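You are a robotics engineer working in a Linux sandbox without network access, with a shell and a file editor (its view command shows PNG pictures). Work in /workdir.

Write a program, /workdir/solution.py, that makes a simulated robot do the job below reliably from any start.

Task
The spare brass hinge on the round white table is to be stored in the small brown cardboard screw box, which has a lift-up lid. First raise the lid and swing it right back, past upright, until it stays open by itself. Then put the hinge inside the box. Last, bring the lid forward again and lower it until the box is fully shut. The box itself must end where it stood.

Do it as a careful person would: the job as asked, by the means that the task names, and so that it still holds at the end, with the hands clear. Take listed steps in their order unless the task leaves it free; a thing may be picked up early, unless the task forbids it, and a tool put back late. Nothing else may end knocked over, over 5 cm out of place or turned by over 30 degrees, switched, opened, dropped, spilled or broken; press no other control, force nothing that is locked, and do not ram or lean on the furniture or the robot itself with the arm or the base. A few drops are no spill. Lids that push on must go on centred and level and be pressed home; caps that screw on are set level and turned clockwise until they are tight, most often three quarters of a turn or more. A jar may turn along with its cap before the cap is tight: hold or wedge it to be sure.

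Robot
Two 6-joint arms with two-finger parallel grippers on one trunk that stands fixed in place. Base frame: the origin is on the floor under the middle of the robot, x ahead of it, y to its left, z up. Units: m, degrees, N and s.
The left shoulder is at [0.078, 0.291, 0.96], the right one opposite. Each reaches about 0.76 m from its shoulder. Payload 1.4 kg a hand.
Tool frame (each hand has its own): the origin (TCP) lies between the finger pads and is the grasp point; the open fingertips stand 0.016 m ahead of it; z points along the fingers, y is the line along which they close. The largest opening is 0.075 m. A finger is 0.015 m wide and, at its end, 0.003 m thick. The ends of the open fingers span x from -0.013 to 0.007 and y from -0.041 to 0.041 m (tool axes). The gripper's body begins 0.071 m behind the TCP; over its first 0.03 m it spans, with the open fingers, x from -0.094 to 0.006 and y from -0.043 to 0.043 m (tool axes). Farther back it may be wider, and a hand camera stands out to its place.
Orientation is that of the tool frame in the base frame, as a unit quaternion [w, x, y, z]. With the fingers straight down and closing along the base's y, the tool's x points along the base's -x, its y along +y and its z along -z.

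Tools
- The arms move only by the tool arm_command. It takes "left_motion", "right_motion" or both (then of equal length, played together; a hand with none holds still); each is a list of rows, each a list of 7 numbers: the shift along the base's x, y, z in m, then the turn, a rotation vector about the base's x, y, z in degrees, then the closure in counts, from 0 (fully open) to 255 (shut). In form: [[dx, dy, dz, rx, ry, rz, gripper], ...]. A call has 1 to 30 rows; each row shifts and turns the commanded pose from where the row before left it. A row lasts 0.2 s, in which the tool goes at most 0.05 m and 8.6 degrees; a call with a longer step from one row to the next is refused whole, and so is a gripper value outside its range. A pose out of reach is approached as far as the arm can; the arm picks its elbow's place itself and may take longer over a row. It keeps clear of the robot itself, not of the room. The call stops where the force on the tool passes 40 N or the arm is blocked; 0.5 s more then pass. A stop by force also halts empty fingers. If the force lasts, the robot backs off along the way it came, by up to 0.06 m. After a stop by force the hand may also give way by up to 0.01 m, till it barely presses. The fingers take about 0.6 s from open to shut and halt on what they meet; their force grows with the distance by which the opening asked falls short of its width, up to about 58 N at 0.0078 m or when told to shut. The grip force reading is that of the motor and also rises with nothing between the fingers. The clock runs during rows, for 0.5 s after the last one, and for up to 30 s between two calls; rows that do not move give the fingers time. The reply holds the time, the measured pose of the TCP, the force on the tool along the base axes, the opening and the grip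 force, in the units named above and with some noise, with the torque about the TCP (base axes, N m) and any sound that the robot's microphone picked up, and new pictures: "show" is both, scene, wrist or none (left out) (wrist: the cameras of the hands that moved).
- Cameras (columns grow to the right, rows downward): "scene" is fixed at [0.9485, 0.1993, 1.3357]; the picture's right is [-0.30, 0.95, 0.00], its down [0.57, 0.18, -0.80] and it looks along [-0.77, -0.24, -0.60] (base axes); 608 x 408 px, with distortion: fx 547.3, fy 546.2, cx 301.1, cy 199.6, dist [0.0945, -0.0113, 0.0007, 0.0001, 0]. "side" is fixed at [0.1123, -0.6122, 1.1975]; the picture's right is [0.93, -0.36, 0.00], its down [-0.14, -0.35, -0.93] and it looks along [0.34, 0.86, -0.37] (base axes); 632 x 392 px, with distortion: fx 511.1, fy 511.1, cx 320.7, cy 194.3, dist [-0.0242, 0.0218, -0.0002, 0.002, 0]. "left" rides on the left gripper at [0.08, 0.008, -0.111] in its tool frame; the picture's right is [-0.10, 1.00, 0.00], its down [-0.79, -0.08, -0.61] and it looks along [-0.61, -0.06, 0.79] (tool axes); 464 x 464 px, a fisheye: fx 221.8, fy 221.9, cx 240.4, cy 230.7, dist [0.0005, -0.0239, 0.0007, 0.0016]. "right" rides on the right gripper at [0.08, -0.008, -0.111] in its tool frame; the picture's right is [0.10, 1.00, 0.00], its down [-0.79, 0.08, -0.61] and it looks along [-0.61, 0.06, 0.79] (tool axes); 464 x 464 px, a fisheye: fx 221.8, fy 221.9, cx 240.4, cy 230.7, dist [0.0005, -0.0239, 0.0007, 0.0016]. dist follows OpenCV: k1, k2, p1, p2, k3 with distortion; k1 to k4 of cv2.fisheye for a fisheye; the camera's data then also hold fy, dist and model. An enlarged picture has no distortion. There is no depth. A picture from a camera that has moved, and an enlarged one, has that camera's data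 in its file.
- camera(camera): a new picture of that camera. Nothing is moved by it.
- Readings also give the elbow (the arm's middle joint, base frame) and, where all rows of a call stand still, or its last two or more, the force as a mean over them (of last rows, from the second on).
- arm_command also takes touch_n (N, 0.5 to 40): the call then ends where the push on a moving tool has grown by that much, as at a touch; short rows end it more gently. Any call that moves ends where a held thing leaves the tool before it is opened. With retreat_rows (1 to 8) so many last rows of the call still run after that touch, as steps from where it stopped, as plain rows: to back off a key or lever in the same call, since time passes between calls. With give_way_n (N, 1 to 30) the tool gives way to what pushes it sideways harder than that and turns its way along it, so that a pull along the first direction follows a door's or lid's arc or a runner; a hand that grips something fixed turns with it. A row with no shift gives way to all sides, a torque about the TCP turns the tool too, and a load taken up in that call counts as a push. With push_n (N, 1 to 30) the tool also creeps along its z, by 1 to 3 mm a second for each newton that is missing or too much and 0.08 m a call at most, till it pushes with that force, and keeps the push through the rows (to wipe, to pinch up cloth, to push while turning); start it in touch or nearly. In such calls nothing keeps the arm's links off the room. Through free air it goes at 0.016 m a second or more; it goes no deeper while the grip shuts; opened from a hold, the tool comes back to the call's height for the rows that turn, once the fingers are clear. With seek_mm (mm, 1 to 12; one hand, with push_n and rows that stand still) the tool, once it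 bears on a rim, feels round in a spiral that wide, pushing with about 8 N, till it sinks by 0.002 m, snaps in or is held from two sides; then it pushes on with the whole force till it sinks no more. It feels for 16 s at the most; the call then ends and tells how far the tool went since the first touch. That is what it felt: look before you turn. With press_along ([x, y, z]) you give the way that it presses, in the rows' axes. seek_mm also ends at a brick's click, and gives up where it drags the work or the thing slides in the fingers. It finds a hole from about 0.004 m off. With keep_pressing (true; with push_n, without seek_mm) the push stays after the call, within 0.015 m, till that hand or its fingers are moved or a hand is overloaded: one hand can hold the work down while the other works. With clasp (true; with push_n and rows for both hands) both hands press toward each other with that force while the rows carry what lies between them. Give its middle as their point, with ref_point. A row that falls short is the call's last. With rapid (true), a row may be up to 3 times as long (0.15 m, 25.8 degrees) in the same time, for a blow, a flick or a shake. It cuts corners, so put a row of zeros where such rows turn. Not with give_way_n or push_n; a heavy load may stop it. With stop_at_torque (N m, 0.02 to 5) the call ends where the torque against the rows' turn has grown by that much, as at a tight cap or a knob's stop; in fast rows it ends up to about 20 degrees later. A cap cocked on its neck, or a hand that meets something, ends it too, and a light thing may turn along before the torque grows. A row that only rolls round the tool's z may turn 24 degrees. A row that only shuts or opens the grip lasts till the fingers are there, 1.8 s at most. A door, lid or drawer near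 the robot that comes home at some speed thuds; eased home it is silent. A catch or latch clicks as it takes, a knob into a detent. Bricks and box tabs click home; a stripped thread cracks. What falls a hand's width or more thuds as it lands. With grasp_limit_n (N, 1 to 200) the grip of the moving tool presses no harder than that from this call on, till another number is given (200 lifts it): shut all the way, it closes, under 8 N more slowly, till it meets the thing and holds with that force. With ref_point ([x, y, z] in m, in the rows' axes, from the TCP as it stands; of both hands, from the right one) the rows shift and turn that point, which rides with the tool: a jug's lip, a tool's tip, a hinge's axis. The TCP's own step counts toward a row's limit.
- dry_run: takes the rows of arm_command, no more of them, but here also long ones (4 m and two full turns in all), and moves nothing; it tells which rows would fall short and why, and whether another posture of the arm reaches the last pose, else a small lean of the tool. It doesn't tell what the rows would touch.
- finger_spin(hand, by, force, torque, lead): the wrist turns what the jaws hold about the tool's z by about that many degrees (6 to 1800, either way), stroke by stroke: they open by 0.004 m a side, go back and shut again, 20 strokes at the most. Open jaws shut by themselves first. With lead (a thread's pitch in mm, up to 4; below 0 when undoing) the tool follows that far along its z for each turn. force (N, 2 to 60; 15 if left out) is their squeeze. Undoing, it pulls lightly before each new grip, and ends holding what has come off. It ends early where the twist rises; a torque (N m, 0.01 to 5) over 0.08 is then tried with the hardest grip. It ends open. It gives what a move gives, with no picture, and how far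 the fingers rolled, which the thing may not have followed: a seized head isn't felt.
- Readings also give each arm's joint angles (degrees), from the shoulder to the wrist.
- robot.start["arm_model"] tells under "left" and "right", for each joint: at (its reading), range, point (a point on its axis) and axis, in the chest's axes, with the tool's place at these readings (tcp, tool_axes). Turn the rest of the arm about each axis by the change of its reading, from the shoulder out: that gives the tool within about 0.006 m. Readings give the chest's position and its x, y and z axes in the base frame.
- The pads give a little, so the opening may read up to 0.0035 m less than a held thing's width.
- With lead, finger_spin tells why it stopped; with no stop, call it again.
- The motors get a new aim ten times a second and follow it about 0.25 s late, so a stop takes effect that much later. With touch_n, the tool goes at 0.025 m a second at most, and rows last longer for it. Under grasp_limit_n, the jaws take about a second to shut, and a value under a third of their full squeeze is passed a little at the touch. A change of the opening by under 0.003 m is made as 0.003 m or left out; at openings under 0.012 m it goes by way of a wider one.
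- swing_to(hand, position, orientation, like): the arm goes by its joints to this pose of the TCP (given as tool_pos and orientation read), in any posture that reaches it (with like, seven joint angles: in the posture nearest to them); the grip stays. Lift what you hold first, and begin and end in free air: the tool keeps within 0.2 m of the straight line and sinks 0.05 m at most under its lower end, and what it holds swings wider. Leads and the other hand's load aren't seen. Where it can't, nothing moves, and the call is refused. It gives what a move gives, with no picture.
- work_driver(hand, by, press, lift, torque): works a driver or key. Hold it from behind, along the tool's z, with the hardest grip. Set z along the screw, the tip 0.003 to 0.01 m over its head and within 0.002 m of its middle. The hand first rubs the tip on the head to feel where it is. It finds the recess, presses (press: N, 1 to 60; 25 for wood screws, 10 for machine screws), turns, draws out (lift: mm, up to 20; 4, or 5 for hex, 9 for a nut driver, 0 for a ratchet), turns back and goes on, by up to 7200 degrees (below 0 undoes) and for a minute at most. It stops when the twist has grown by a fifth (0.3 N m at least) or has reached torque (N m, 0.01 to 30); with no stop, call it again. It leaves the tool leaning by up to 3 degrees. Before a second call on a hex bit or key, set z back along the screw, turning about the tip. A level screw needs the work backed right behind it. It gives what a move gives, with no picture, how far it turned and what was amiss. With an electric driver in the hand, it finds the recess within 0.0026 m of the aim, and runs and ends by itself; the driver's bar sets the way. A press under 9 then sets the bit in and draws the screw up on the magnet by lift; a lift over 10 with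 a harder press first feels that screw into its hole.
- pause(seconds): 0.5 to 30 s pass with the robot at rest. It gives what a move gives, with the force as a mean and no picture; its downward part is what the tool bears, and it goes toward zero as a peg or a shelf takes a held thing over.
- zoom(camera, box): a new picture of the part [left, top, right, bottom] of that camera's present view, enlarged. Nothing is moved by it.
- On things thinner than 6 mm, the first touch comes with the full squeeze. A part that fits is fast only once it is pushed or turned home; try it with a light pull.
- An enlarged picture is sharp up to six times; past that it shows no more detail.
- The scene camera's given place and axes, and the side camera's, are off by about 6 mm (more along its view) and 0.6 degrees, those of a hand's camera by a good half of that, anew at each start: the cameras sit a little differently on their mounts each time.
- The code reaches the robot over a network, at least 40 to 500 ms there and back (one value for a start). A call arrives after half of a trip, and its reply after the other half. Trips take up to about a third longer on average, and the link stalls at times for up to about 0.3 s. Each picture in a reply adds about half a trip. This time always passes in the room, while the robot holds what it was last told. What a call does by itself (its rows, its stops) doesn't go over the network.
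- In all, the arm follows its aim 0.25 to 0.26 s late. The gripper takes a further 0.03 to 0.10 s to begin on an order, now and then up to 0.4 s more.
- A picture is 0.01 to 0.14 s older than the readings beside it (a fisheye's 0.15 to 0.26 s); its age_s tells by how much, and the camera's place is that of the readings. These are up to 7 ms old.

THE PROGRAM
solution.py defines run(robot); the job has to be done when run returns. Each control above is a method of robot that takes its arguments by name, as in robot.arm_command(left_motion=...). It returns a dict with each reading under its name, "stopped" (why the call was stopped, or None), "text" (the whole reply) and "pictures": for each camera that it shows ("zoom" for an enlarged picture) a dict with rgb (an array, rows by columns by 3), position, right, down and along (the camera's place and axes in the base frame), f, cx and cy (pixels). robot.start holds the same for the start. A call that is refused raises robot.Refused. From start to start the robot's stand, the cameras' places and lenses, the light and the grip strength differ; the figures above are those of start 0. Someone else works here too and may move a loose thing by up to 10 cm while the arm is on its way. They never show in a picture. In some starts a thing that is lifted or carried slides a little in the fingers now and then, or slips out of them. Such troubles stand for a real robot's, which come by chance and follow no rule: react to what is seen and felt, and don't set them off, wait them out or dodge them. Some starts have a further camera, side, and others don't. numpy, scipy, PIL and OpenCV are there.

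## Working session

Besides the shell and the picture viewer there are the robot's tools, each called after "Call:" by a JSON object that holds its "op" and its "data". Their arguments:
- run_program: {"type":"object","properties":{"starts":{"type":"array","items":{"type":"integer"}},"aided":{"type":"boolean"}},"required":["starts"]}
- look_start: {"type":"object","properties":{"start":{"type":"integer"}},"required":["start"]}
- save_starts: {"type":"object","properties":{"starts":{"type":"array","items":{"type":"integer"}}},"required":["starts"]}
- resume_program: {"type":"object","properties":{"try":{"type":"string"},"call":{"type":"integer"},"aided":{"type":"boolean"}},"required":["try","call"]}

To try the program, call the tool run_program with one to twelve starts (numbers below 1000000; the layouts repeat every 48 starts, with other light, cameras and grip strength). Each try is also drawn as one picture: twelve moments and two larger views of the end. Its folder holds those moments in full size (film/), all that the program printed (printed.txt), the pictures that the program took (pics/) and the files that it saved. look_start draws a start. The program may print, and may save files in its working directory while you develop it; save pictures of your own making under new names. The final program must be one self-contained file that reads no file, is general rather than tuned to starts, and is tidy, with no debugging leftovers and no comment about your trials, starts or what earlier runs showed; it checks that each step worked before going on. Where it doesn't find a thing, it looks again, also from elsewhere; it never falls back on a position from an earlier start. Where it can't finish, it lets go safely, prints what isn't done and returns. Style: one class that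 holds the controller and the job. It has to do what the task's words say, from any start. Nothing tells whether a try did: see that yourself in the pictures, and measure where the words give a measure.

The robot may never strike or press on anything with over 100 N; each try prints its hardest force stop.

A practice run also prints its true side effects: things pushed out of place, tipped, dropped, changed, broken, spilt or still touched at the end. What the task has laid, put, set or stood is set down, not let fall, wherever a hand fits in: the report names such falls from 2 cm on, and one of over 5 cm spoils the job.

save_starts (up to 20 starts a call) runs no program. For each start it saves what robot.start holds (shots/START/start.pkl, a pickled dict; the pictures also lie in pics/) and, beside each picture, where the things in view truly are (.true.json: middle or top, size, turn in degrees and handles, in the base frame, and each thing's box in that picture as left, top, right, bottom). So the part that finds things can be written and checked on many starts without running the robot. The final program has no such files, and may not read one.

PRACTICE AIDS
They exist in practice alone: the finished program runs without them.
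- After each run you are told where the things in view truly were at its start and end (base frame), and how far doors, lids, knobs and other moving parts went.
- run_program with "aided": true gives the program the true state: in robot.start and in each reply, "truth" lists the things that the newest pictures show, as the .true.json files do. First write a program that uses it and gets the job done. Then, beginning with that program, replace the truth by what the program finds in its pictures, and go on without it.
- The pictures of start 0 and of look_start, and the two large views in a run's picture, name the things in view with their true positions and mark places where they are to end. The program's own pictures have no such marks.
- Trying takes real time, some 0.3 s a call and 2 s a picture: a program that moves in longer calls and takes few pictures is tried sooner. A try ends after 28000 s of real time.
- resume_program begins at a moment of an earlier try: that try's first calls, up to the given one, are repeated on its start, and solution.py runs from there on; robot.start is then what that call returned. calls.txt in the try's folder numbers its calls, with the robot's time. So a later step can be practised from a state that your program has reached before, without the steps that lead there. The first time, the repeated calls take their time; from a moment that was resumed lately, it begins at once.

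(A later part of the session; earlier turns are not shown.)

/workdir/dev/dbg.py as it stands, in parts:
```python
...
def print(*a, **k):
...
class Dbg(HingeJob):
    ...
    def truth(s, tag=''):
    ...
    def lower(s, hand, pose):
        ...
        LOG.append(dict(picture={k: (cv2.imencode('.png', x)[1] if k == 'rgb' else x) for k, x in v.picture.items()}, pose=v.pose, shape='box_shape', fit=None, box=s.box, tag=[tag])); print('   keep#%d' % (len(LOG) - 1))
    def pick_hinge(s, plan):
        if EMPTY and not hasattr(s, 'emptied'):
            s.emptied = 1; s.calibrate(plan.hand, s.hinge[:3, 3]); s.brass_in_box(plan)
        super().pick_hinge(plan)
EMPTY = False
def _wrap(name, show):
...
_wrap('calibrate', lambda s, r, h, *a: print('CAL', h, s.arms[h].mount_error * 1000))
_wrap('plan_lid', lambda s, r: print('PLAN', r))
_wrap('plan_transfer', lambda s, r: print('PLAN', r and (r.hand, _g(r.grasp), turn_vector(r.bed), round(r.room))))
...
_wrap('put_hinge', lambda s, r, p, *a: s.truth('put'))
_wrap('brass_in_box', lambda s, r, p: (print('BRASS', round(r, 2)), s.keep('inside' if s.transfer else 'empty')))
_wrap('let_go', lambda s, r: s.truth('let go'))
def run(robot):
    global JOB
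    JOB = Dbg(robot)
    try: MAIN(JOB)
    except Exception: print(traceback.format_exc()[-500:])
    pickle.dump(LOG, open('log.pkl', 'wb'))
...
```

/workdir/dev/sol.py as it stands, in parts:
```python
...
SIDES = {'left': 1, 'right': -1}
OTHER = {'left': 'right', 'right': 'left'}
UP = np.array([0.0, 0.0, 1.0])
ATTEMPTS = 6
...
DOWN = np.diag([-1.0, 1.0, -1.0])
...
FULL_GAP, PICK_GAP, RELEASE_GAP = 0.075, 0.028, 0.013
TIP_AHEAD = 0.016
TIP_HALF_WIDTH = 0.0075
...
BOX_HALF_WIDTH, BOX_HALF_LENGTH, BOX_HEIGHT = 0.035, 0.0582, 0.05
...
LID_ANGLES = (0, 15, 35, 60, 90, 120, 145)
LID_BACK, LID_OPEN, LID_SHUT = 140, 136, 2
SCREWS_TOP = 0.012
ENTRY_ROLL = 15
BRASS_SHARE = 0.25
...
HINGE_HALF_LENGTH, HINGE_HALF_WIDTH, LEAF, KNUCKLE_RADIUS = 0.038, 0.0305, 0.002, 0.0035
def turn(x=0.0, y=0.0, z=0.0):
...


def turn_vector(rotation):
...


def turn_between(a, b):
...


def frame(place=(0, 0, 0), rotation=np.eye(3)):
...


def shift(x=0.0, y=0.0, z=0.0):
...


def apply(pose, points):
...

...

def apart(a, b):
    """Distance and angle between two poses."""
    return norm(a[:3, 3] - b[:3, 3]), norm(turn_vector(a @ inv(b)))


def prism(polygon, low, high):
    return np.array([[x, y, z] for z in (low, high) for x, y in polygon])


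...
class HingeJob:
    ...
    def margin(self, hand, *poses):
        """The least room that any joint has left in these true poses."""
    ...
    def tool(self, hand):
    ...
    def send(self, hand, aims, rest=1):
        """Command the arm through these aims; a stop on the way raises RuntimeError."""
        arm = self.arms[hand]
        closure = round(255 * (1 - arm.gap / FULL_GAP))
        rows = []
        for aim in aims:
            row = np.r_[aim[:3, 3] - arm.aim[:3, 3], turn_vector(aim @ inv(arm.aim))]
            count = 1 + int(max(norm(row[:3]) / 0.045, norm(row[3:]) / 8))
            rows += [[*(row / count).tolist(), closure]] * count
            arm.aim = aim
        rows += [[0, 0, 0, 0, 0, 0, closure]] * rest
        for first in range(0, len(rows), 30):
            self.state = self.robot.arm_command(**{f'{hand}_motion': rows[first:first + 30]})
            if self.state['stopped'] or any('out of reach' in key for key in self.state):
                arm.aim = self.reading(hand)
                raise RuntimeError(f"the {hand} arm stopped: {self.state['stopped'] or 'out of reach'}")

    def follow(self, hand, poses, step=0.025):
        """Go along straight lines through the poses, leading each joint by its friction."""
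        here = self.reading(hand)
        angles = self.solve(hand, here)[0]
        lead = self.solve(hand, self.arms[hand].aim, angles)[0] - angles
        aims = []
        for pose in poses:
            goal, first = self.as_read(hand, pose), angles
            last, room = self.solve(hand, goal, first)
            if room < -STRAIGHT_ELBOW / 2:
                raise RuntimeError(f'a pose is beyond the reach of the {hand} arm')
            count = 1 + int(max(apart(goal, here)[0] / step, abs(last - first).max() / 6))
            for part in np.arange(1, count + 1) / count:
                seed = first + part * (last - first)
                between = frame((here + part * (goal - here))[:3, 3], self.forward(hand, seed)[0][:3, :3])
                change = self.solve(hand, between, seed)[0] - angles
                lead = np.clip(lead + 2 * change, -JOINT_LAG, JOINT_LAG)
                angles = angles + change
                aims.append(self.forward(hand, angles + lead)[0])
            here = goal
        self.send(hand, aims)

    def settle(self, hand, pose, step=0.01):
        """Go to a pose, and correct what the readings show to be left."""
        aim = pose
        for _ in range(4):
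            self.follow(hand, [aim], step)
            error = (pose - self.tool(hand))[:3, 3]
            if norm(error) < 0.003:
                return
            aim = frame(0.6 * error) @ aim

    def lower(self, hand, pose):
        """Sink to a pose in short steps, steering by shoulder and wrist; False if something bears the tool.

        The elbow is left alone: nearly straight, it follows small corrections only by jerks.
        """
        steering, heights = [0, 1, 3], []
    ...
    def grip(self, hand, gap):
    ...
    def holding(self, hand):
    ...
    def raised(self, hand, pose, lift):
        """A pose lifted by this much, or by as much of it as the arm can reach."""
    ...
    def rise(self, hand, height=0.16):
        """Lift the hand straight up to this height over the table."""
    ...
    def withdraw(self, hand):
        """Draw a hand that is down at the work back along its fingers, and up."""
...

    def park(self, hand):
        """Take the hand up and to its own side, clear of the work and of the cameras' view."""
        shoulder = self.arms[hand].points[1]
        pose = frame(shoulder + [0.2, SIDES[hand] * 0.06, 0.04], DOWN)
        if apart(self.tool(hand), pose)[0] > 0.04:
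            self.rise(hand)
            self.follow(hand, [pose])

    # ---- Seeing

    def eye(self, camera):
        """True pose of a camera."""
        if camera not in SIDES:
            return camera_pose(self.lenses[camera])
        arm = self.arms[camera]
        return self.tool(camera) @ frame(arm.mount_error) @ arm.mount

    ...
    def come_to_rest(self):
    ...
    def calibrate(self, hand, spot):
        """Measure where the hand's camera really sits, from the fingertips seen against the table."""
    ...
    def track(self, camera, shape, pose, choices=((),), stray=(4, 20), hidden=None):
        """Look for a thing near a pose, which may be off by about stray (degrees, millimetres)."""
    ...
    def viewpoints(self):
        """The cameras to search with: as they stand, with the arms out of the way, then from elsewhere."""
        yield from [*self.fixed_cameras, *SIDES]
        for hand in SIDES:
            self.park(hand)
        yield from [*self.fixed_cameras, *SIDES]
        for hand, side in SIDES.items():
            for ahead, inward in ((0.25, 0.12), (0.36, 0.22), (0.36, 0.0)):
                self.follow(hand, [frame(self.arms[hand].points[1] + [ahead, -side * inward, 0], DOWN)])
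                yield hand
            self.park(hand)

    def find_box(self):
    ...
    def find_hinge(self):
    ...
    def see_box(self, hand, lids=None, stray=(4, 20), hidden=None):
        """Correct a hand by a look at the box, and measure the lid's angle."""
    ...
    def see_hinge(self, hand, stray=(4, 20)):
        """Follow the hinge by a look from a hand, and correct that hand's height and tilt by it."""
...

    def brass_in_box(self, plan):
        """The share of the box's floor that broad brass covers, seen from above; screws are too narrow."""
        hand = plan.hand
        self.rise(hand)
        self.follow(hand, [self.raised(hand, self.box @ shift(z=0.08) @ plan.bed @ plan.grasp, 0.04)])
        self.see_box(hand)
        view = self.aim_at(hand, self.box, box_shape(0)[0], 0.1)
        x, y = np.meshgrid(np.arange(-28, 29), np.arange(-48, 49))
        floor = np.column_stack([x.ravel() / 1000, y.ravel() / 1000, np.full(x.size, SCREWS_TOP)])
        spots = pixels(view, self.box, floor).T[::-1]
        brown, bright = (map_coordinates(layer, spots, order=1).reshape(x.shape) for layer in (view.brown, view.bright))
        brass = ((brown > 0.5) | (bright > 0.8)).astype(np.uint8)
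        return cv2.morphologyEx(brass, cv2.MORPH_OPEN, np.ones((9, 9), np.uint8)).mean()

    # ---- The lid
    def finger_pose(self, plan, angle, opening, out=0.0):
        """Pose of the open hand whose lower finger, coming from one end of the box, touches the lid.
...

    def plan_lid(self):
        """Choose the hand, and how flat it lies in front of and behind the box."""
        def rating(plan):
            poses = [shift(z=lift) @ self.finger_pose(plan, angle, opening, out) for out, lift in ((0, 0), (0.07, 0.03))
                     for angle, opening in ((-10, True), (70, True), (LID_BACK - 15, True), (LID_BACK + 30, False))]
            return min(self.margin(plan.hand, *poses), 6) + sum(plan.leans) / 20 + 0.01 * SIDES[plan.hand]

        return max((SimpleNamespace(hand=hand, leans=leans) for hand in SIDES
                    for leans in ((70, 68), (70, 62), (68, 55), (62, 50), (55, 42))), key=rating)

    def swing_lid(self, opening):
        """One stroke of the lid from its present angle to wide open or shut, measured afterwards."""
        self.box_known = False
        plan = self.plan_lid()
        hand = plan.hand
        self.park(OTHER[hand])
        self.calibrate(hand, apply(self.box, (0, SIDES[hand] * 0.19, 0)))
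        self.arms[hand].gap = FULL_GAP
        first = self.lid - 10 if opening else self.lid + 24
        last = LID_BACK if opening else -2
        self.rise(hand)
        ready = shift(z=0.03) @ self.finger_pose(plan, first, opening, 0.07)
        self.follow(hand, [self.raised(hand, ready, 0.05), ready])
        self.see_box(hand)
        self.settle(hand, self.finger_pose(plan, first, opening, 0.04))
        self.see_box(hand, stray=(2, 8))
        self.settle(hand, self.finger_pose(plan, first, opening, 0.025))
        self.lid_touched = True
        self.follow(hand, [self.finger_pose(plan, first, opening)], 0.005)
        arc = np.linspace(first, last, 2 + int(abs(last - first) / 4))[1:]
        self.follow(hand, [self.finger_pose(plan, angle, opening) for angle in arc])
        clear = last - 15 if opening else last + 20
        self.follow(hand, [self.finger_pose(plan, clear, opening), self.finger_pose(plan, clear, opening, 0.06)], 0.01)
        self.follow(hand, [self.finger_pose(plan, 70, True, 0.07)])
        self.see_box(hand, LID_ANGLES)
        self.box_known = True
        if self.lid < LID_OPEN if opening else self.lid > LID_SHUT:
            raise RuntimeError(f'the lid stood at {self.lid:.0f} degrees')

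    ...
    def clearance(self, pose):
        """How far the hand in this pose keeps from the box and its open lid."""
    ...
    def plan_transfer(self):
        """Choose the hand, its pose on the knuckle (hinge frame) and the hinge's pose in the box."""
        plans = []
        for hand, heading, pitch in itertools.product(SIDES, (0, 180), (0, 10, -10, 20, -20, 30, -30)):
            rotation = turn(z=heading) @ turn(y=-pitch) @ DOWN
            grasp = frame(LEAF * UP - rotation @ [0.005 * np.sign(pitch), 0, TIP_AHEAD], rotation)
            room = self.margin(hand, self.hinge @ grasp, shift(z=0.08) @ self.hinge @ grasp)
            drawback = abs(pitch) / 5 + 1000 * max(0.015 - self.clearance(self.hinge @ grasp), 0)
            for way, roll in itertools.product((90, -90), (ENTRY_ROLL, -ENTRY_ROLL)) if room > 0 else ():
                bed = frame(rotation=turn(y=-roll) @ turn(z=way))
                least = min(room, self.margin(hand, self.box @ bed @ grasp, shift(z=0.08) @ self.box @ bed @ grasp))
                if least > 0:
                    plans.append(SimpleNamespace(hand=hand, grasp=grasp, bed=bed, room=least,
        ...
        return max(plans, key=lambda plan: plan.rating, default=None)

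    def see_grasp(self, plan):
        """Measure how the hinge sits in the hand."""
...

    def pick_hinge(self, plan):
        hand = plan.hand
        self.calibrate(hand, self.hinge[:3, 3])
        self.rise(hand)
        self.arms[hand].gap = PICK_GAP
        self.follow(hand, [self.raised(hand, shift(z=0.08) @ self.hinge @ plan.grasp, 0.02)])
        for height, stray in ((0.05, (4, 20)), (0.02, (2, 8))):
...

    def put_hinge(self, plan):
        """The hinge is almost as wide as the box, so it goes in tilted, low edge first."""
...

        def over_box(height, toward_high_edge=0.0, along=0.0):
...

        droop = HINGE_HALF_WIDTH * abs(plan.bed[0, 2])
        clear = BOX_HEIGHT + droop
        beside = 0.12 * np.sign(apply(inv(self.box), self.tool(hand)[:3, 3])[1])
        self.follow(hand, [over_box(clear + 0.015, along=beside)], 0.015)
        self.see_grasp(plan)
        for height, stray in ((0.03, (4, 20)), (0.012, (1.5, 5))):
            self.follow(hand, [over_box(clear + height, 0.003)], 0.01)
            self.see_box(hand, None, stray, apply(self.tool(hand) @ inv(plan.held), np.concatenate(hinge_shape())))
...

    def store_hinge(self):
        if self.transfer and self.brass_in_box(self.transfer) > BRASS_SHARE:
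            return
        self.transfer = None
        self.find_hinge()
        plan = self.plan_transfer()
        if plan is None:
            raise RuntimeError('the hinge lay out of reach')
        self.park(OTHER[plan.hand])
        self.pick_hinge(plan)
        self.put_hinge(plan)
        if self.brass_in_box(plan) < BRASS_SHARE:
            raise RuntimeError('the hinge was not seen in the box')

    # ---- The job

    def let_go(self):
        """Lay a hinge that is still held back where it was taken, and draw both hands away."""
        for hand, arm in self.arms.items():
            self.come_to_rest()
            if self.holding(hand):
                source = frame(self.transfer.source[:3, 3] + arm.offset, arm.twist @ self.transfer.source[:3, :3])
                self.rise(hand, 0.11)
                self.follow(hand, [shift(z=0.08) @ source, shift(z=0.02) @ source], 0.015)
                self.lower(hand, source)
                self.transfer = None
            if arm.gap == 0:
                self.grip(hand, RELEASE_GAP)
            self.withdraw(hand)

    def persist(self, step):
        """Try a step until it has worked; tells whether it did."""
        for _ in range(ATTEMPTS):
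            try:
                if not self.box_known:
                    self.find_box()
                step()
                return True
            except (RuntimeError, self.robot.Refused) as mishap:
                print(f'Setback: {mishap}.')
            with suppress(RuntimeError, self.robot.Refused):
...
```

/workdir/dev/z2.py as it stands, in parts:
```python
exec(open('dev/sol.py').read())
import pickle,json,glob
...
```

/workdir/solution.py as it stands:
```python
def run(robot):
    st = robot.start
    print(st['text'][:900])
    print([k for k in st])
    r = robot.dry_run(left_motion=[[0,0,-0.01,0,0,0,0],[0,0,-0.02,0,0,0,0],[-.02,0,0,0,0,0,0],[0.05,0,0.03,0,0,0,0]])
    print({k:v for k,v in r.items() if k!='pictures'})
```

Call:
{"op": "resume_program", "data": {"try": "022_start19", "call": 106}}

```text
start 19: the program ran to its end; ended at 131 s after 1 calls; force stops 0; side effects: none; picture: runs/023_start19/film.png
truly, at the start (base frame, m): screw box lid middle [0.408, 0.069, 0.771], turned to -0.0 degrees (shut 0.0, open 150.0); hinge middle [0.47, -0.076, 0.723], turned 90.0 degrees; brown screw box middle [0.41, 0.07, 0.745], turned 120.0 degrees; screw box flap middle [0.446, 0.091, 0.77], turned to 4.0 degrees (shut 90.0, open 0.0); mud kitchen frame middle [0.726, 0.271, 0.72], turned 121.0 degrees
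truly, at the end (base frame, m): screw box lid middle [0.351, 0.049, 0.79], turned to 143.8 degrees (shut 0.0, open 150.0); hinge middle [0.394, 0.072, 0.735], turned -154.0 degrees; brown screw box middle [0.406, 0.076, 0.745], turned 116.0 degrees; screw box flap middle [0.319, 0.033, 0.816], turned to 0.2 degrees (shut 90.0, open 0.0); wood screw middle [0.405, 0.044, 0.727], turned 117.0 degrees; long rail middle [0.515, -0.531, 0.83], turned 180.0 degrees; long rail middle [0.53, -0.528, 0.81], turned -180.0 degrees; short rail middle [0.36, -0.65, 0.81], turned -179.0 degrees; corner block middle [0.08, -0.645, 0.822], turned 98.0 degrees
truly, parts that move: screw box lid turns from 0 (shut) to 150 (open) degrees: -0 at the start, -0 to 143.8 on the way, 143.8 at the end; screw box flap turns from 90 (shut) to 0 (open) degrees: 4 at the start, 0 to 4 on the way, 0.2 at the end
time_s: 131.0
left_tool_pos: [0.2882, 0.108, 0.8201]
left_orientation: [0.094, -0.191, 0.841, -0.497]
left_wrist_force: [-2.0, 0.4, -0.7]
left_torque: [0.03, 0.0, 0.06]
left_finger_gap: 0.0751
left_grasp_force: 0.0
left_joint angles: [10.9, 23.8, 0.0, 162.0, -51.1, 43.9, 56.6]
left_elbow: [0.184, 0.276, 1.2019]
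left hand out of reach, approached as far as the arm can: row 4 (row 4: the arm would meet the robot's body; short by 0.007 m and 1.0 degrees)
right_tool_pos: [0.2608, -0.3139, 1.0144]
right_orientation: [0.022, 0.04, 0.998, 0.036]
right_wrist_force: [1.2, 0.6, -2.2]
right_torque: [-0.05, -0.02, 0.04]
right_finger_gap: 0.0127
right_grasp_force: 0.1
right_joint angles: [-7.0, -7.4, 0.0, 103.4, 81.9, 85.7, -2.3]
right_elbow: [0.046, -0.298, 1.2219]
left joints allow a turn about the tool's z of: [0.0, -60.0]
chest position: [-0.0, 0.0, 0.96]
chest axes: [[1.0, 0.0, 0.0], [0.0, 1.0, 
['stopped', 'text', 'time_s', 'left_tool_pos', 'left_orientation', 'left_wrist_force', 'left_torque', 'left_finger_gap', 'left_grasp_force', 'left_joint angles', 'left_elbow', 'left hand out of reach, approached as far as the arm can', 'right_tool_pos', 'right_orientation', 'right_wrist_force', 'right_torque', 'right_finger_gap', 'right_grasp_force', 'right_joint angles', 'right_elbow', "left joints allow a turn about the tool's z of", 'chest position', 'chest axes', 'pictures', 'arm_model']
{'stopped': None, 'text': "left hand would fall short: row 1, 2, 3, 4 (row 1: the arm would meet the robot's body; short by 0.01 m and 0.0 degrees; another posture of the arm reaches the last pose)", 'left hand would fall short': "row 1, 2, 3, 4 (row 1: the arm would meet the robot's body; short by 0.01 m and 0.0 degrees; another posture of the arm reaches the last pose)"}
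```

```bash
cd /workdir; python3 - <<'E'
s=open('dev/sol.py').read()
def rep(a,b,new):
    global s
    i=s.index(a); j=s.index(b,i); s=s[:i]+new+s[j:]
def sub(a,b):
    global s
    assert s.count(a)==1,(a,s.count(a)); s=s.replace(a,b)
sub("OTHER = {'left': 'right', 'right': 'left'}\n","")
sub("LID_BACK, LID_OPEN, LID_SHUT = 140, 136, 2","LID_BACK, LID_OPEN, LID_SHUT = 142, 138, 2")
rep("def apart(a, b)","def prism(",'''def step_between(a, b):
    """Shift and turn vector that lead from one pose to another."""
    return np.r_[b[:3, 3] - a[:3, 3], turn_vector(b @ inv(a))]


def apart(a, b):
    """Distance and angle between two poses."""
    return norm(step_between(a, b).reshape(2, 3), axis=1)


''')
sub("row = np.r_[aim[:3, 3] - arm.aim[:3, 3], turn_vector(aim @ inv(arm.aim))]","row = step_between(arm.aim, aim)")
sub('''    def follow(self, hand, poses, step=0.025):
        """Go along straight lines through the poses, leading each joint by its friction."""
''','''    def route(self, hand, poses, step):
        """Aims along straight lines through the poses, which lead each joint by its friction."""
''')
sub('''            here = goal
        self.send(hand, aims)
''','''            here = goal
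        return aims

    def follow(self, hand, poses, step=0.025):
        self.send(hand, self.route(hand, poses, step))

    def choose(self, plans):
        """The best rated plan whose poses keep the arm off the robot's body, if possible with room to spare."""
        ranked = sorted((plan for plan in plans if plan.room > 0), key=lambda plan: -plan.rating)
        for spare, plan in itertools.product((0.02, 0), ranked[:10]):
            with suppress(RuntimeError, self.robot.Refused):
                aims = self.route(plan.hand, [shift(x=-spare) @ pose for pose in plan.poses], 0.05)
                aims = [self.arms[plan.hand].aim, *aims[::-1][::1 + len(aims) // 30][::-1]]
                rows = [[*step_between(a, b).tolist(), 0] for a, b in zip(aims, aims[1:])]
                if 'fall short' not in ' '.join(self.robot.dry_run(**{f'{plan.hand}_motion': rows})):
                    return plan
        return None
''')
rep("    def park(self","    # ---- Seeing",'''    def park(self, hand):
        """Take the hand up and to its own side, clear of the work and of the cameras' view."""
        pose = frame(self.arms[hand].points[1] + [0.2, SIDES[hand] * 0.06, 0.04], DOWN)
        if apart(self.tool(hand), pose)[0] > 0.04:
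            with suppress(RuntimeError):
                self.rise(hand)
            self.follow(hand, [pose])

''')
sub('''        """The cameras to search with: as they stand, with the arms out of the way, then from elsewhere."""
        yield from [*self.fixed_cameras, *SIDES]
        for hand in SIDES:
            self.park(hand)
''','''        """The cameras to search with: with the arms out of the way, then from elsewhere."""
        for hand in SIDES:
            self.park(hand)
''')
rep("    def brass_in_box(self","        self.see_box(hand)\n",'''    def hinge_in_box(self, plan):
        """Look into the box from above for a broad patch of brass; the screws there are narrow."""
        hand = plan.hand
        self.rise(hand)
        self.follow(hand, [self.raised(hand, self.box @ shift(z=0.08) @ plan.bed @ plan.grasp, 0.04)])
''')
sub("        return cv2.morphologyEx(brass, cv2.MORPH_OPEN, np.ones((9, 9), np.uint8)).mean()\n","        return cv2.morphologyEx(brass, cv2.MORPH_OPEN, np.ones((9, 9), np.uint8)).mean() > BRASS_SHARE\n")
rep("    def plan_lid(self","        self.see_box(hand)\n        self.settle",'''    def plan_stroke(self, first, last, opening):
        """Choose the hand, and how flat it lies in front of and behind the box."""
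        plans = [SimpleNamespace(hand=hand, leans=leans) for hand in SIDES for leans in LEANS]
        for plan in plans:
            clear = last - 15 if opening else last + 20
            plan.poses = [shift(z=0.03) @ self.finger_pose(plan, first, opening, 0.07),
                          *(self.finger_pose(plan, angle, opening, out) for angle, out in (
                              (first, 0.04), (first, 0), (80, 0), (last, 0), (clear, 0), (clear, 0.06))),
                          self.finger_pose(plan, 70, True, 0.07)]
            plan.room = self.margin(plan.hand, *plan.poses)
            plan.rating = min(plan.room, 6) + sum(plan.leans) / 20 + plan.room / 100
        plan = self.choose(plans)
        if plan is None:
            raise RuntimeError('the lid was out of reach')
        return plan

    def swing_lid(self, opening):
        """One stroke of the lid from its present angle to wide open or shut, measured afterwards."""
        self.box_known = False
        first, last = (self.lid - 10, LID_BACK) if opening else (self.lid + 24, -2)
        plan = self.plan_stroke(first, last, opening)
        hand = plan.hand
        self.arms[hand].gap = FULL_GAP
        self.calibrate(hand, apply(self.box, (0, SIDES[hand] * 0.19, 0)))
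        self.follow(hand, [self.raised(hand, plan.poses[0], 0.05), plan.poses[0]])
''')
rep("        clear = last - 15 if opening else last + 20\n        self.follow(hand, [self.finger_pose(plan, clear","        self.see_box(hand, LID_ANGLES)",'''        self.follow(hand, plan.poses[-3:-1], 0.01)
        self.follow(hand, plan.poses[-1:])
''')
sub("SCREWS_TOP = 0.012\n","LEANS = ((70, 68), (70, 62), (68, 55), (62, 50), (55, 42))  # of the hand, in front of and behind the box\nSCREWS_TOP = 0.012\n")
rep("            room = self.margin(hand, self.hinge @ grasp","    def see_grasp(",'''            at_hinge = [shift(z=lift) @ self.hinge @ grasp for lift in (0.08, 0, 0.08)]
            reach = self.margin(hand, *at_hinge[:2])
            drawback = abs(pitch) / 5 + 1000 * max(0.015 - self.clearance(at_hinge[1]), 0)
            for way, roll in itertools.product((90, -90), (ENTRY_ROLL, -ENTRY_ROLL)) if reach > 0 else ():
                bed = frame(rotation=turn(y=-roll) @ turn(z=way))
                at_box = [shift(z=lift) @ self.box @ bed @ grasp for lift in (0.09, 0.02)]
                room = min(reach, self.margin(hand, *at_box))
                plans.append(SimpleNamespace(hand=hand, grasp=grasp, bed=bed, poses=at_hinge + at_box, room=room,
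                                             rating=min(room, 12) + room / 50 - drawback))
        return self.choose(plans)

    def draw_hinge_near(self):
        """Pull a hinge that is too far off to be grasped toward a shoulder, by a fingertip on its far leaf."""
        hand = min(SIDES, key=lambda side: norm(self.arms[side].points[1] - self.hinge[:3, 3]))
        heading = turn_between(np.array([1.0, 0, 0]), (self.hinge[:3, 3] - self.arms[hand].points[1]) * [1, 1, 0])
        rotation = heading @ turn(y=-35) @ DOWN

        def tip_at(beyond, height):
            tip = self.hinge[:3, 3] + heading @ [beyond, 0, LEAF + height]
            return frame(tip - rotation @ [TIP_HALF_WIDTH, 0, TIP_AHEAD], rotation)

        self.calibrate(hand, self.hinge[:3, 3] - heading @ [0.1, 0, 0])
        self.arms[hand].gap = 0.004
        for height in (0.08, 0.025):
            self.follow(hand, [tip_at(0.015, height)], 0.015)
            self.see_hinge(hand)
        self.lower(hand, tip_at(0.015, -0.006))
        self.follow(hand, [tip_at(0.01, -0.003), tip_at(-0.05, -0.003), tip_at(-0.05, 0.05)], 0.005)

''')
sub('''        self.calibrate(hand, self.hinge[:3, 3])
        self.rise(hand)
        self.arms[hand].gap = PICK_GAP
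''','''        self.arms[hand].gap = PICK_GAP
''')
rep("        droop = HINGE_HALF_WIDTH","        for height, stray in ((0.03",'''        droop = HINGE_HALF_WIDTH * abs(plan.bed[0, 2])
        clear = BOX_HEIGHT + droop
        self.arms[hand].offset, self.arms[hand].twist = plan.correction
        beside = 0.12 * np.sign(apply(inv(self.box), self.tool(hand)[:3, 3])[1])
        self.follow(hand, [over_box(clear + 0.03, along=beside)], 0.015)
        self.see_grasp(plan)
''')
sub("for height, stray in ((0.03, (4, 20)), (0.012, (1.5, 5))):","for height, stray in ((0.03, (2, 10)), (0.012, (1.5, 5))):")
rep("    def store_hinge(self","def run(robot)",'''    def store_hinge(self):
        if self.transfer and self.hinge_in_box(self.transfer):
            return
        self.transfer = None
        self.find_hinge()
        plan = self.plan_transfer()
        if plan is None:
            self.draw_hinge_near()
            raise RuntimeError('the hinge lay too far off and had to be pulled nearer')
        self.calibrate(plan.hand, self.hinge[:3, 3])
        self.hinge_in_box(plan)
        plan.correction = self.arms[plan.hand].offset, self.arms[plan.hand].twist
        self.pick_hinge(plan)
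        self.put_hinge(plan)
        if not self.hinge_in_box(plan):
            raise RuntimeError('the hinge was not seen in the box')

    # ---- The job

    def let_go(self):
        """Lay a hinge that is still held back where it was taken, and draw both hands away."""
        self.come_to_rest()
        for hand, arm in self.arms.items():
            if self.holding(hand):
                source = frame(self.transfer.source[:3, 3] + arm.offset, arm.twist @ self.transfer.source[:3, :3])
                self.rise(hand, 0.11)
                self.follow(hand, [shift(z=0.08) @ source, shift(z=0.02) @ source], 0.015)
                self.lower(hand, source)
                self.transfer = None
            if arm.gap == 0:
                self.grip(hand, RELEASE_GAP)
            with suppress(RuntimeError):
                self.withdraw(hand)
            self.park(hand)

    def persist(self, step):
        """Try a step, each time from parked hands, until it has worked; tells whether it did."""
        for _ in range(ATTEMPTS):
            try:
                self.let_go()
                if not self.box_known:
                    self.find_box()
                step()
                return True
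            except (RuntimeError, self.robot.Refused) as mishap:
                print(f'Setback: {mishap}.')
        return False

    def check_box(self):
        camera, home = self.first_sight
        fit = self.track(camera, box_shape, home, [(0,)], (8, 20)) if camera not in SIDES else None
        if fit:
            print('END', np.round(apart(fit.pose, home), 4).tolist(), fit.angles)

    def run(self):
        steps = [('opening the lid', lambda: self.swing_lid(opening=True)),
                 ('putting the hinge into the box', self.store_hinge),
                 ('shutting the lid', lambda: self.swing_lid(opening=False)),
                 ('checking where the box stands', self.check_box)]
        while steps and self.persist(steps[0][1]):
            steps.pop(0)
        if steps:
            with suppress(RuntimeError, self.robot.Refused):
                self.let_go()
        print('Not done: ' + ', '.join(name for name, _ in steps) if steps else 'The hinge is in the shut box.')


''')
open('dev/sol.py','w').write(s)
d=open('dev/dbg.py').read()
i=d.index("    def pick_hinge(s"); j=d.index("EMPTY = False")
d=d[:i]+'''    def choose(s, plans):
        dr = s.robot.dry_run; n = []
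        class R:
            Refused = s.robot.Refused
            def dry_run(self, **k):
                r = dr(**k); n.append(r['text'][:110]); return r
        robot, s.robot = s.robot, R()
        try: return super().choose(plans)
        finally: s.robot = robot; print('   dry', len(n), n[:3])
'''+d[j:]
d=d.replace("_wrap('plan_lid', lambda s, r: print('PLAN', r))","_wrap('plan_stroke', lambda s, r, *a: print('STROKE', r.hand, r.leans, round(r.room)))")
d=d.replace("_wrap('brass_in_box', lambda s, r, p: (print('BRASS', round(r, 2)),","_wrap('hinge_in_box', lambda s, r, p: (print('   BRASS', r),")
d=d.replace("_wrap('let_go', lambda s, r: s.truth('let go'))","_wrap('let_go', lambda s, r: s.box is not None and s.truth('let go'))\n_wrap('draw_hinge_near', lambda s, r: s.truth('drawn'))")
open('dev/dbg.py','w').write(d)
E
cat dev/sol.py dev/dbg.py > solution.py; python3 -c "import ast;ast.parse(open('solution.py').read())"
```

```text
(no output)
```

Call:
{"op": "run_program", "data": {"starts": [19,14,21,16], "aided": true}}

```text
start 19: the program ran to its end; ended at 169 s after 131 calls; force stops 0; side effects: none; picture: runs/024_start19/film.png
truly, at the start (base frame, m): screw box lid middle [0.408, 0.069, 0.771], turned to -0.0 degrees (shut 0.0, open 150.0); hinge middle [0.47, -0.076, 0.723], turned 90.0 degrees; brown screw box middle [0.41, 0.07, 0.745], turned 120.0 degrees; screw box flap middle [0.446, 0.091, 0.77], turned to 4.0 degrees (shut 90.0, open 0.0); mud kitchen frame middle [0.726, 0.271, 0.72], turned 121.0 degrees
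truly, at the end (base frame, m): screw box lid middle [0.407, 0.063, 0.771], turned to -0.0 degrees (shut 0.0, open 150.0); hinge middle [0.399, 0.056, 0.735], turned -148.0 degrees; brown screw box middle [0.409, 0.064, 0.745], turned 122.0 degrees; long rail middle [0.515, -0.531, 0.83], turned 180.0 degrees; screw box flap middle [0.444, 0.086, 0.771], turned to 1.4 degrees (shut 90.0, open 0.0); long rail middle [0.53, -0.528, 0.81], turned -180.0 degrees; short rail middle [0.36, -0.65, 0.81], turned -179.0 degrees; corner block middle [0.08, -0.645, 0.822], turned 98.0 degrees
truly, parts that move: screw box lid turns from 0 (shut) to 150 (open) degrees: -0 at the start, -0 to 146.1 on the way, -0 at the end; screw box flap turns from 90 (shut) to 0 (open) degrees: 4 at the start, 0.1 to 4 on the way, 1.4 at the end
STROKE left (70, 68) 7
LID 146.2
STROKE left (68, 55) 11
LID -0.2
END [0.0065, 2.5043] [-0.3]
The hinge is in the shut box.

start 14: the program ran to its end; ended at 200 s after 143 calls; force stops 0; side effects: none; picture: runs/024_start14/film.png
truly, at the start (base frame, m): screw box lid middle [0.358, 0.019, 0.771], turned to -0.0 degrees (shut 0.0, open 150.0); hinge middle [0.42, -0.126, 0.723], turned 90.0 degrees; brown screw box middle [0.36, 0.02, 0.745], turned 120.0 degrees; screw box flap middle [0.396, 0.041, 0.77], turned to 4.0 degrees (shut 90.0, open 0.0)
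truly, at the end (base frame, m): screw box lid middle [0.354, 0.019, 0.771], turned to -0.0 degrees (shut 0.0, open 150.0); hinge middle [0.345, 0.013, 0.735], turned -150.0 degrees; brown screw box middle [0.356, 0.02, 0.745], turned 120.0 degrees; long rail middle [0.465, -0.581, 0.83], turned 180.0 degrees; long rail middle [0.48, -0.578, 0.81], turned -180.0 degrees; short rail middle [0.31, -0.7, 0.81], turned -179.0 degrees; screw box flap middle [0.392, 0.04, 0.771], turned to 1.4 degrees (shut 90.0, open 0.0); corner block middle [0.03, -0.695, 0.822], turned 98.0 degrees
truly, parts that move: screw box lid turns from 0 (shut) to 150 (open) degrees: -0 at the start, -0 to 143.4 on the way, -0 at the end; screw box flap turns from 90 (shut) to 0 (open) degrees: 4 at the start, 0.3 to 4 on the way, 1.4 at the end
STROKE left (70, 62) 6
Setback: the left arm stopped: out of reach.
STROKE left (55, 42) 12
LID 143.3
STROKE right (55, 42) 4
LID -0.3
END [0.0028, 1.0837] [-1.1]
The hinge is in the shut box.

start 21: the program ran to its end; ended at 181 s after 126 calls; force stops 0; side effects: none; picture: runs/024_start21/film.png
truly, at the start (base frame, m): screw box lid middle [0.372, -0.204, 0.771], turned to -0.0 degrees (shut 0.0, open 150.0); hinge middle [0.314, -0.351, 0.723], turned 45.0 degrees; brown screw box middle [0.375, -0.205, 0.745], turned 75.0 degrees; screw box flap middle [0.415, -0.216, 0.77], turned to 4.0 degrees (shut 90.0, open 0.0); long rail middle [0.024, -0.704, 0.83], turned 135.0 degrees; long rail middle [0.037, -0.713, 0.81], turned 135.0 degrees
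truly, at the end (base frame, m): screw box lid middle [0.37, -0.206, 0.771], turned to -0.0 degrees (shut 0.0, open 150.0); hinge middle [0.36, -0.204, 0.735], turned 166.0 degrees; brown screw box middle [0.372, -0.206, 0.745], turned 77.0 degrees; screw box flap middle [0.412, -0.216, 0.771], turned to 1.4 degrees (shut 90.0, open 0.0)
truly, parts that move: screw box lid turns from 0 (shut) to 150 (open) degrees: -0 at the start, -0 to 142.6 on the way, -0 at the end; screw box flap turns from 90 (shut) to 0 (open) degrees: 4 at the start, 0.1 to 4 on the way, 1.4 at the end
STROKE left (70, 68) 26
LID 142.3
STROKE left (70, 68) 29
LID -0.1
END [0.0026, 1.5153] [-0.2]
The hinge is in the shut box.

start 16: the program ran to its end; ended at 278 s after 176 calls; force stops 1, the hardest at 40 N; side effects: none; picture: runs/024_start16/film.png
truly, at the start (base frame, m): screw box lid middle [0.458, 0.069, 0.771], turned to -0.0 degrees (shut 0.0, open 150.0); hinge middle [0.52, -0.076, 0.723], turned 90.0 degrees; brown screw box middle [0.46, 0.07, 0.745], turned 120.0 degrees; screw box flap middle [0.496, 0.091, 0.77], turned to 4.0 degrees (shut 90.0, open 0.0)
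truly, at the end (base frame, m): screw box lid middle [0.456, 0.066, 0.771], turned to -0.0 degrees (shut 0.0, open 150.0); hinge middle [0.446, 0.061, 0.735], turned -149.0 degrees; brown screw box middle [0.458, 0.067, 0.745], turned 121.0 degrees; corner block middle [0.13, -0.645, 0.822], turned 98.0 degrees; long rail middle [0.565, -0.531, 0.83], turned 180.0 degrees; short rail middle [0.41, -0.65, 0.81], turned -179.0 degrees; screw box flap middle [0.494, 0.088, 0.771], turned to 1.5 degrees (shut 90.0, open 0.0); long rail middle [0.58, -0.528, 0.81], turned -180.0 degrees; corner block middle [0.055, -0.65, 0.822], turned 85.0 degrees
truly, parts that move: screw box lid turns from 0 (shut) to 150 (open) degrees: -0 at the start, -0 to 148.3 on the way, -0 at the end; screw box flap turns from 90 (shut) to 0 (open) degrees: 4 at the start, 0.9 to 4 on the way, 1.5 at the end
STROKE left (70, 68) 17
LID 147.9
Setback: the hinge no longer lay where it had been seen.
Setback: a pose is beyond the reach of the right arm.
STROKE left (70, 68) 14
LID -0.1
END [0.0036, 1.0041] [0.1]
The hinge is in the shut box.
```

```bash
cd /workdir; F='fit#.*share 0.[0-4]'; grep -v "$F" runs/024_start14/verbose.txt | grep -B9 "^Setback" | cut -c1-250; grep dry runs/024_start14/verbose.txt | cut -c1-380; echo; grep -v "$F" runs/024_start16/verbose.txt | sed -n '/^Setback/,/^STROKE/p' | grep -v "^   corr\|keep\|CAL" | cut -c1-190 | head -48
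```

```text
   dry 1 ['every row is in reach']
STROKE left (70, 62) 6
   go l t=12 [-28.6 231.  150. ] err [-1.7  0.1 -1.2] [-0.1  0.4  0.1] lag [ 0.2  0.7  0.1 -0.2  0.1  0.1] Fz 1.7 gap 0.075
CAL left [-1.4 -1.6 -3.5]
   go l t=18 [ 48.4 114.9 107.8] err [-1.6  0.6 -1.5] [ 0.4  0.5 -0. ] lag [-0.2  0.8 -0.3 -1.  -0.4  0.4] Fz 2.1 gap 0.075
   fit#2 box n=157 share 0.85 purity 0.89 [-1.2]
   corr left [ 31.1 -19.1   0.9] [ 4.5 -0.1  1. ] tot [36.5 -1.1  0.9] [3.9 2.1 1. ]
   go l t=22 [48.4 84.9 77.8] err [1.4 2.  2.5] [ 1.2  0.6 -0.1] lag [0. 0. 0. 0. 0. 0.] Fz 3.7 gap 0.075
   FAIL swing_lid the left arm stopped: out of reach
Setback: the left arm stopped: out of reach.
   dry 1 ['every row is in reach']
   dry 1 ['every row is in reach']
   dry 1 ['every row is in reach']
   dry 2 ["left hand would fall short: row 8, 9, 10, 11 (row 8: the arm would meet the robot's body; short by 0.009 m and", 'every row is in reach']

Setback: the hinge no longer lay where it had been seen.
   go r t=97 [ -21.6 -171.1   93.2] err [-2.8 -2.3 -2.3] [0.1 0.6 0.1] lag [ 0.5 -0.9 -0.5  0.1  0.4  0.7] Fz -2.1 gap 0.0281
   go r t=99 [ -24.4 -173.4  160. ] err [-1.1 -1.   0.3] [-0.3 -0.1 -0.1] lag [ 0.2  1.4 -1.8  1.  -0.   0.2] Fz -2.4 gap 0.0281
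   go r t=103 [-359.9 -271.9  282.2] err [-0.7 -0.4  0.8] [-0.2  0.1  0.1] lag [-0.2 -0.6  0.6  0.2 -0.5 -0.1] Fz 2.0 gap 0.0281
  TRUE let go lid [147.9] [0.9] box [[0.459, 0.069, 0.745], 121.0, 0] hinge [[0.465, -0.045, 0.723], 128.0, 0]
   fit#14 hinge n=178 share 0.98 purity 0.98 []
   fit#15 hinge n=81 share 0.61 purity 0.88 []
HINGE [0.473, -0.053, 0.718] yaw -141.4
   dry 1 ['every row is in reach']
PLAN ('right', '[ 0.  0. 18.] [  0.   0. 180.]', array([ 11.8, -11.8, -89.4]), 14)
   go r t=114 [ -4.7   0.  137.4] err [-2.2 -2.1  0.8] [0.1 0.2 0. ] lag [ 0.4  1.4 -1.5  0.5 -0.1 -0.1] Fz -1.5 gap 0.0281
   fit#17 box n=133 share 0.92 purity 0.98 [148.7]
   BRASS False
   go r t=120 [ -42.  -115.8  108. ] err [14.8 -0.9 -0.6] [ 0.6 -4.   0.2] lag [-0.   3.  -4.8  6.4 -0.1  0.4] Fz -1.2 gap 0.0281
   fit#19 hinge n=151 share 0.93 purity 0.93 []
   go r t=121 [ -36.5 -119.7   68. ] err [14.2  0.7 34.2] [ 1.9 -7.4  1.7] lag [-0.1  0.9 -0.7  5.9 -0.2  0.4] Fz -1.2 gap 0.0281
   FAIL pick_hinge a pose is beyond the reach of the right arm
Setback: a pose is beyond the reach of the right arm.
   go r t=123 [ -29.3 -121.   156.8] err [  7.1   1.9 -54.5] [ 0.  0. -0.] lag [-0.   0.8 -0.4  5.7 -0.2  0.3] Fz -1.9 gap 0.0281
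   go r t=126 [ -22.2 -119.   102.3] err [ -3.7   1.1 -23.1] [-0.2  1.8 -0.1] lag [0. 0. 0. 0. 0. 0.] Fz -2.5 gap 0.0281
   go r t=130 [-359.9 -271.9  282.2] err [-1.7 -1.9  9.1] [-0.8 -1.1 -0. ] lag [ 0.3  0.3  0.9 -0.7  0.2  0.2] Fz 0.4 gap 0.0281
  TRUE let go lid [147.9] [0.9] box [[0.459, 0.069, 0.745], 121.0, 0] hinge [[0.465, -0.045, 0.723], 128.0, 0]
   fit#20 hinge n=180 share 0.99 purity 0.99 []
   fit#21 hinge n=82 share 0.62 purity 0.88 []
HINGE [0.473, -0.053, 0.718] yaw -141.4
   dry 1 ['every row is in reach']
PLAN ('right', '[-2.1  0.  18.6] [ 15.7  -0.  179.3]', array([ 11.8, -11.8, -89.4]), 28)
   go r t=141 [ -4.8   2.1 138. ] err [-2.7 -0.8  4.4] [ 0.3  0.  -0.2] lag [ 0.3  1.8 -1.5  0.4 -0.1 -0.5] Fz -0.7 gap 0.0281
   fit#23 box n=159 share 0.95 purity 0.96 [148.9]
   BRASS False
   go r t=147 [ -40.1 -115.5  118.6] err [-4.9 -0.7  2.5] [-0.2  0.4  0. ] lag [-0.2  1.8 -1.   0.3  0.2  0.4] Fz 0.8 gap 0.0281
   fit#25 hinge n=168 share 0.92 purity 0.92 []
   go r t=152 [ -40.3 -120.    68.6] err [-2.9 -0.8  3.5] [ 0.  -0.2  0.1] lag [ 0.1  2.  -1.3  0.2  0.4  0.4] Fz 1.6 gap 0.0281
   fit#26 hinge n=226 share 1.00 purity 1.00 []
   go r t=155 [ -41.9 -119.    38.6] err [-2.2  0.   6.2] [ 0.1 -0.2  0.1] lag [ 0.2  2.1 -0.8 -0.3  0.4  0.3] Fz 2.3 gap 0.0281
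   fit#27 hinge n=208 share 0.92 purity 0.99 []
   low -1.4,-1,28 0.4,-1,24 -1.2,-1,20 -1.2,-1,16 -0.5,-0,15 -0.1,-0,12 -1.3,-0,7 -1.0,-0,7 -0.4,-0,7 -0.4,-0,6 Fz 4.5
   go r t=174 [ -43.2 -117.3   58.6] err [-4.  -1.4  1.5] [-0.2  0.1 -0.3] lag [-0.   0.3 -2.   0.8 -0.5  0.1] Fz -2.7 gap 0.0058
   fit#28 hinge n=182 share 0.82 purity 0.95 []
HELD [-3.2 -0.5 19.9] [ -13.5    2.  -179.1] 0.0058
  TRUE picked lid [147.9] [0.9] box [[0.459, 0.069, 0.745], 121.0, 0] hinge [[0.461, -0.047, 0.763], 128.0, 0]
   go r t=180 [  -5.6 -116.8  107. ] err [-6.9 -2.2 -3.2] [ 0.2  1.1 -0.3] lag [ 0.2 -0.3 -0.7 -0.7  0.1 -0.3] Fz -2.5 gap 0.0058
   fit#29 hinge n=169 share 0.76 purity 0.95 []
HELD [-4.3  0.  20. ] [ -12.1   -1.2 -179.4] 0.0058
   go r t=186 [ -2.1   4.3 107.2] err [-4.2 -2.2  0.5] [0.3 0.7 0.1] lag [ 0.5  1.5 -1.7  0.2  0.9  0.5] Fz -0.6 gap 0.0058
   fit#30 box n=137 share 0.74 purity 0.96 [147.9]
   go r t=190 [-2.1  4.3 89.2] err [-6.2 -2.6 -6.2] [-0.1  1.5 -0. ] lag [ 0.4  0.6 -0.4 -0.8  0.9  0.4] Fz 0.3 gap 0.0058
   fit#31 box n=124 share 0.63 purity 0.96 [147.3]
```

View /workdir/runs/024_start16/film.png

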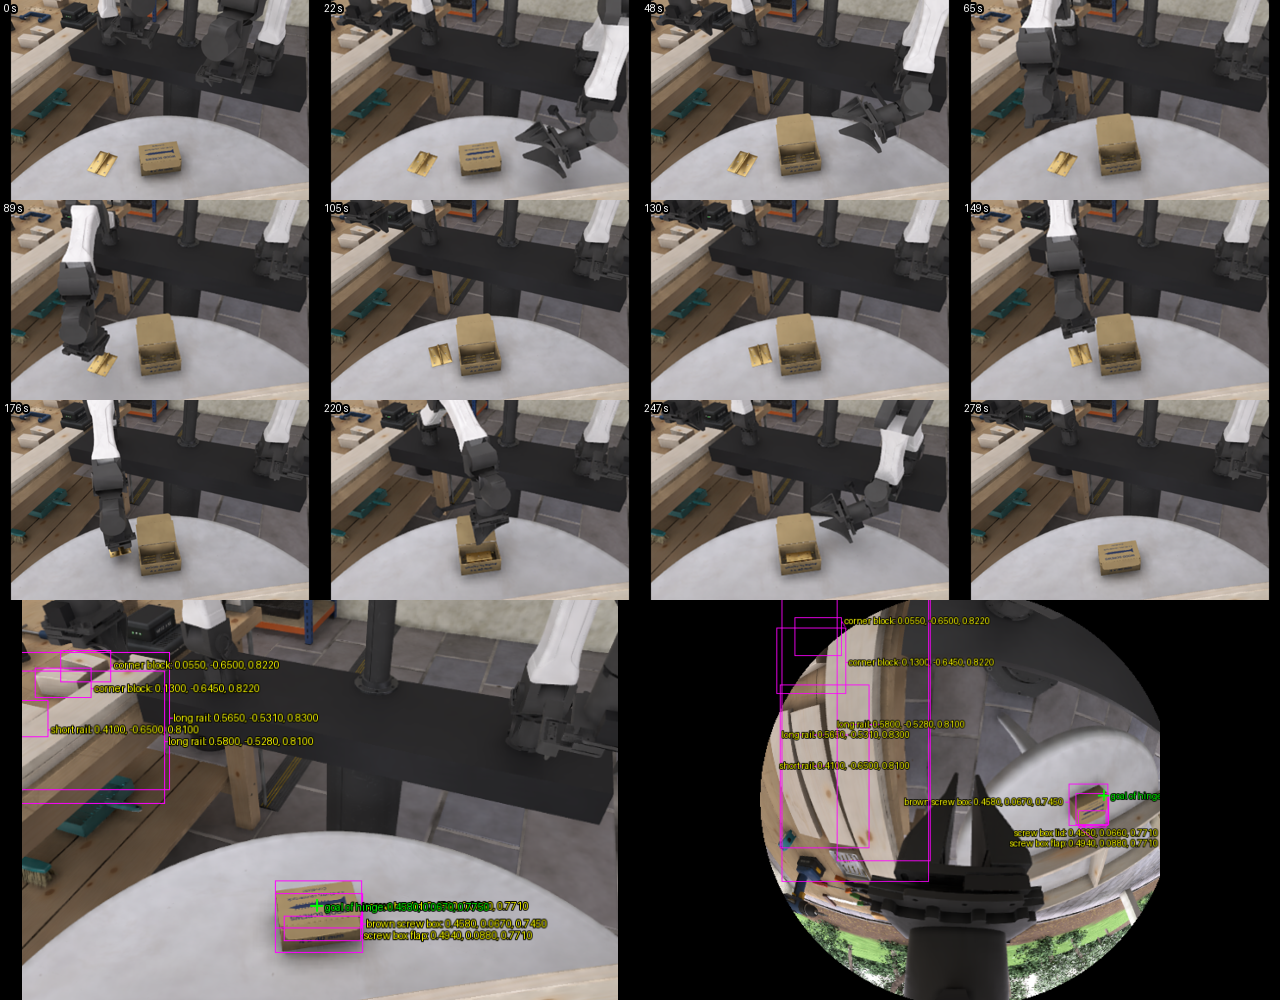

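```bash
cd /workdir; F='fit#.*share 0.[0-4]'; grep -v "$F" runs/024_start16/verbose.txt | sed -n '/t=114/,/t=121/p' | grep corr; awk '$2>117 && $2<131' runs/024_start16/calls.txt | paste -sd' '; cat > solution.py <<'E'
def run(robot):
    st = robot.start
    print([l for l in st['text'].split('\n') if not l.startswith(('left','chest'))])
E
```

```text
   corr right [-2.9  1.2  1.3] [-1.2 -1.1  0.2] tot [-0.2 -6.5 -3. ] [-3.6 -0.7  4.6]
   corr right [-3.4 -2.5 -3.9] [ 1.4 -1.9  0. ] tot [ -1.9 -10.3  -6.9] [-1.5 -1.8  4.6]
74 120.0 s arm_command 75 121.4 s pause 76 121.7 s zoom 77 123.3 s pause 78 125.5 s arm_command 79 130.0 s arm_command 80 130.4 s camera
```

Call:
{"op": "resume_program", "data": {"try": "024_start16", "call": 74}}

```text
start 16: the program ran to its end; ended at 120 s after 0 calls; force stops 0; side effects: none; picture: runs/025_start16/film.png
truly, at the start (base frame, m): screw box lid middle [0.458, 0.069, 0.771], turned to -0.0 degrees (shut 0.0, open 150.0); hinge middle [0.52, -0.076, 0.723], turned 90.0 degrees; brown screw box middle [0.46, 0.07, 0.745], turned 120.0 degrees; screw box flap middle [0.496, 0.091, 0.77], turned to 4.0 degrees (shut 90.0, open 0.0)
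truly, at the end (base frame, m): screw box lid middle [0.405, 0.037, 0.788], turned to 147.9 degrees (shut 0.0, open 150.0); hinge middle [0.465, -0.045, 0.723], turned 128.0 degrees; brown screw box middle [0.459, 0.069, 0.745], turned 121.0 degrees; wood screw middle [0.461, 0.037, 0.727], turned 121.0 degrees; screw box flap middle [0.374, 0.018, 0.812], turned to 0.9 degrees (shut 90.0, open 0.0); wood screw middle [0.451, 0.033, 0.727], turned -61.0 degrees; wood screw middle [0.477, 0.049, 0.727], turned 122.0 degrees; wood screw middle [0.47, 0.042, 0.727], turned -61.0 degrees; wood screw middle [0.485, 0.055, 0.727], turned -61.0 degrees; wood screw middle [0.433, 0.084, 0.727], turned 121.0 degrees; wood screw middle [0.448, 0.097, 0.727], turned 121.0 degrees; wood screw middle [0.423, 0.081, 0.727], turned -58.0 degrees; wood screw middle [0.441, 0.089, 0.727], turned -61.0 degrees; wood screw middle [0.467, 0.105, 0.727], turned 121.0 degrees; wood screw middle [0.459, 0.099, 0.727], turned -59.0 degrees; mud kitchen frame middle [0.776, 0.271, 0.72], turned 121.0 degrees
truly, parts that move: screw box lid turns from 0 (shut) to 150 (open) degrees: -0 at the start, -0 to 147.9 on the way, 147.9 at the end; screw box flap turns from 90 (shut) to 0 (open) degrees: 4 at the start, 0.9 to 4 on the way, 0.9 at the end
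['time_s: 120.0', 'right_tool_pos: [0.4868, -0.04, 0.8284]', 'right_orientation: [0.037, -0.293, 0.955, 0.041]', 'right_wrist_force: [-9.2, -4.1, -1.3]', 'right_torque: [0.21, -0.48, 0.04]', 'right_finger_gap: 0.0281', 'right_grasp_force: 0.1', 'right_joint angles: [30.5, 71.9, 0.0, 25.2, 77.7, 86.4, -3.5]', 'right_elbow: [0.2931, -0.163, 1.0421]', "right joints allow a turn about the tool's z of: [120.0, -110.0]"]
```

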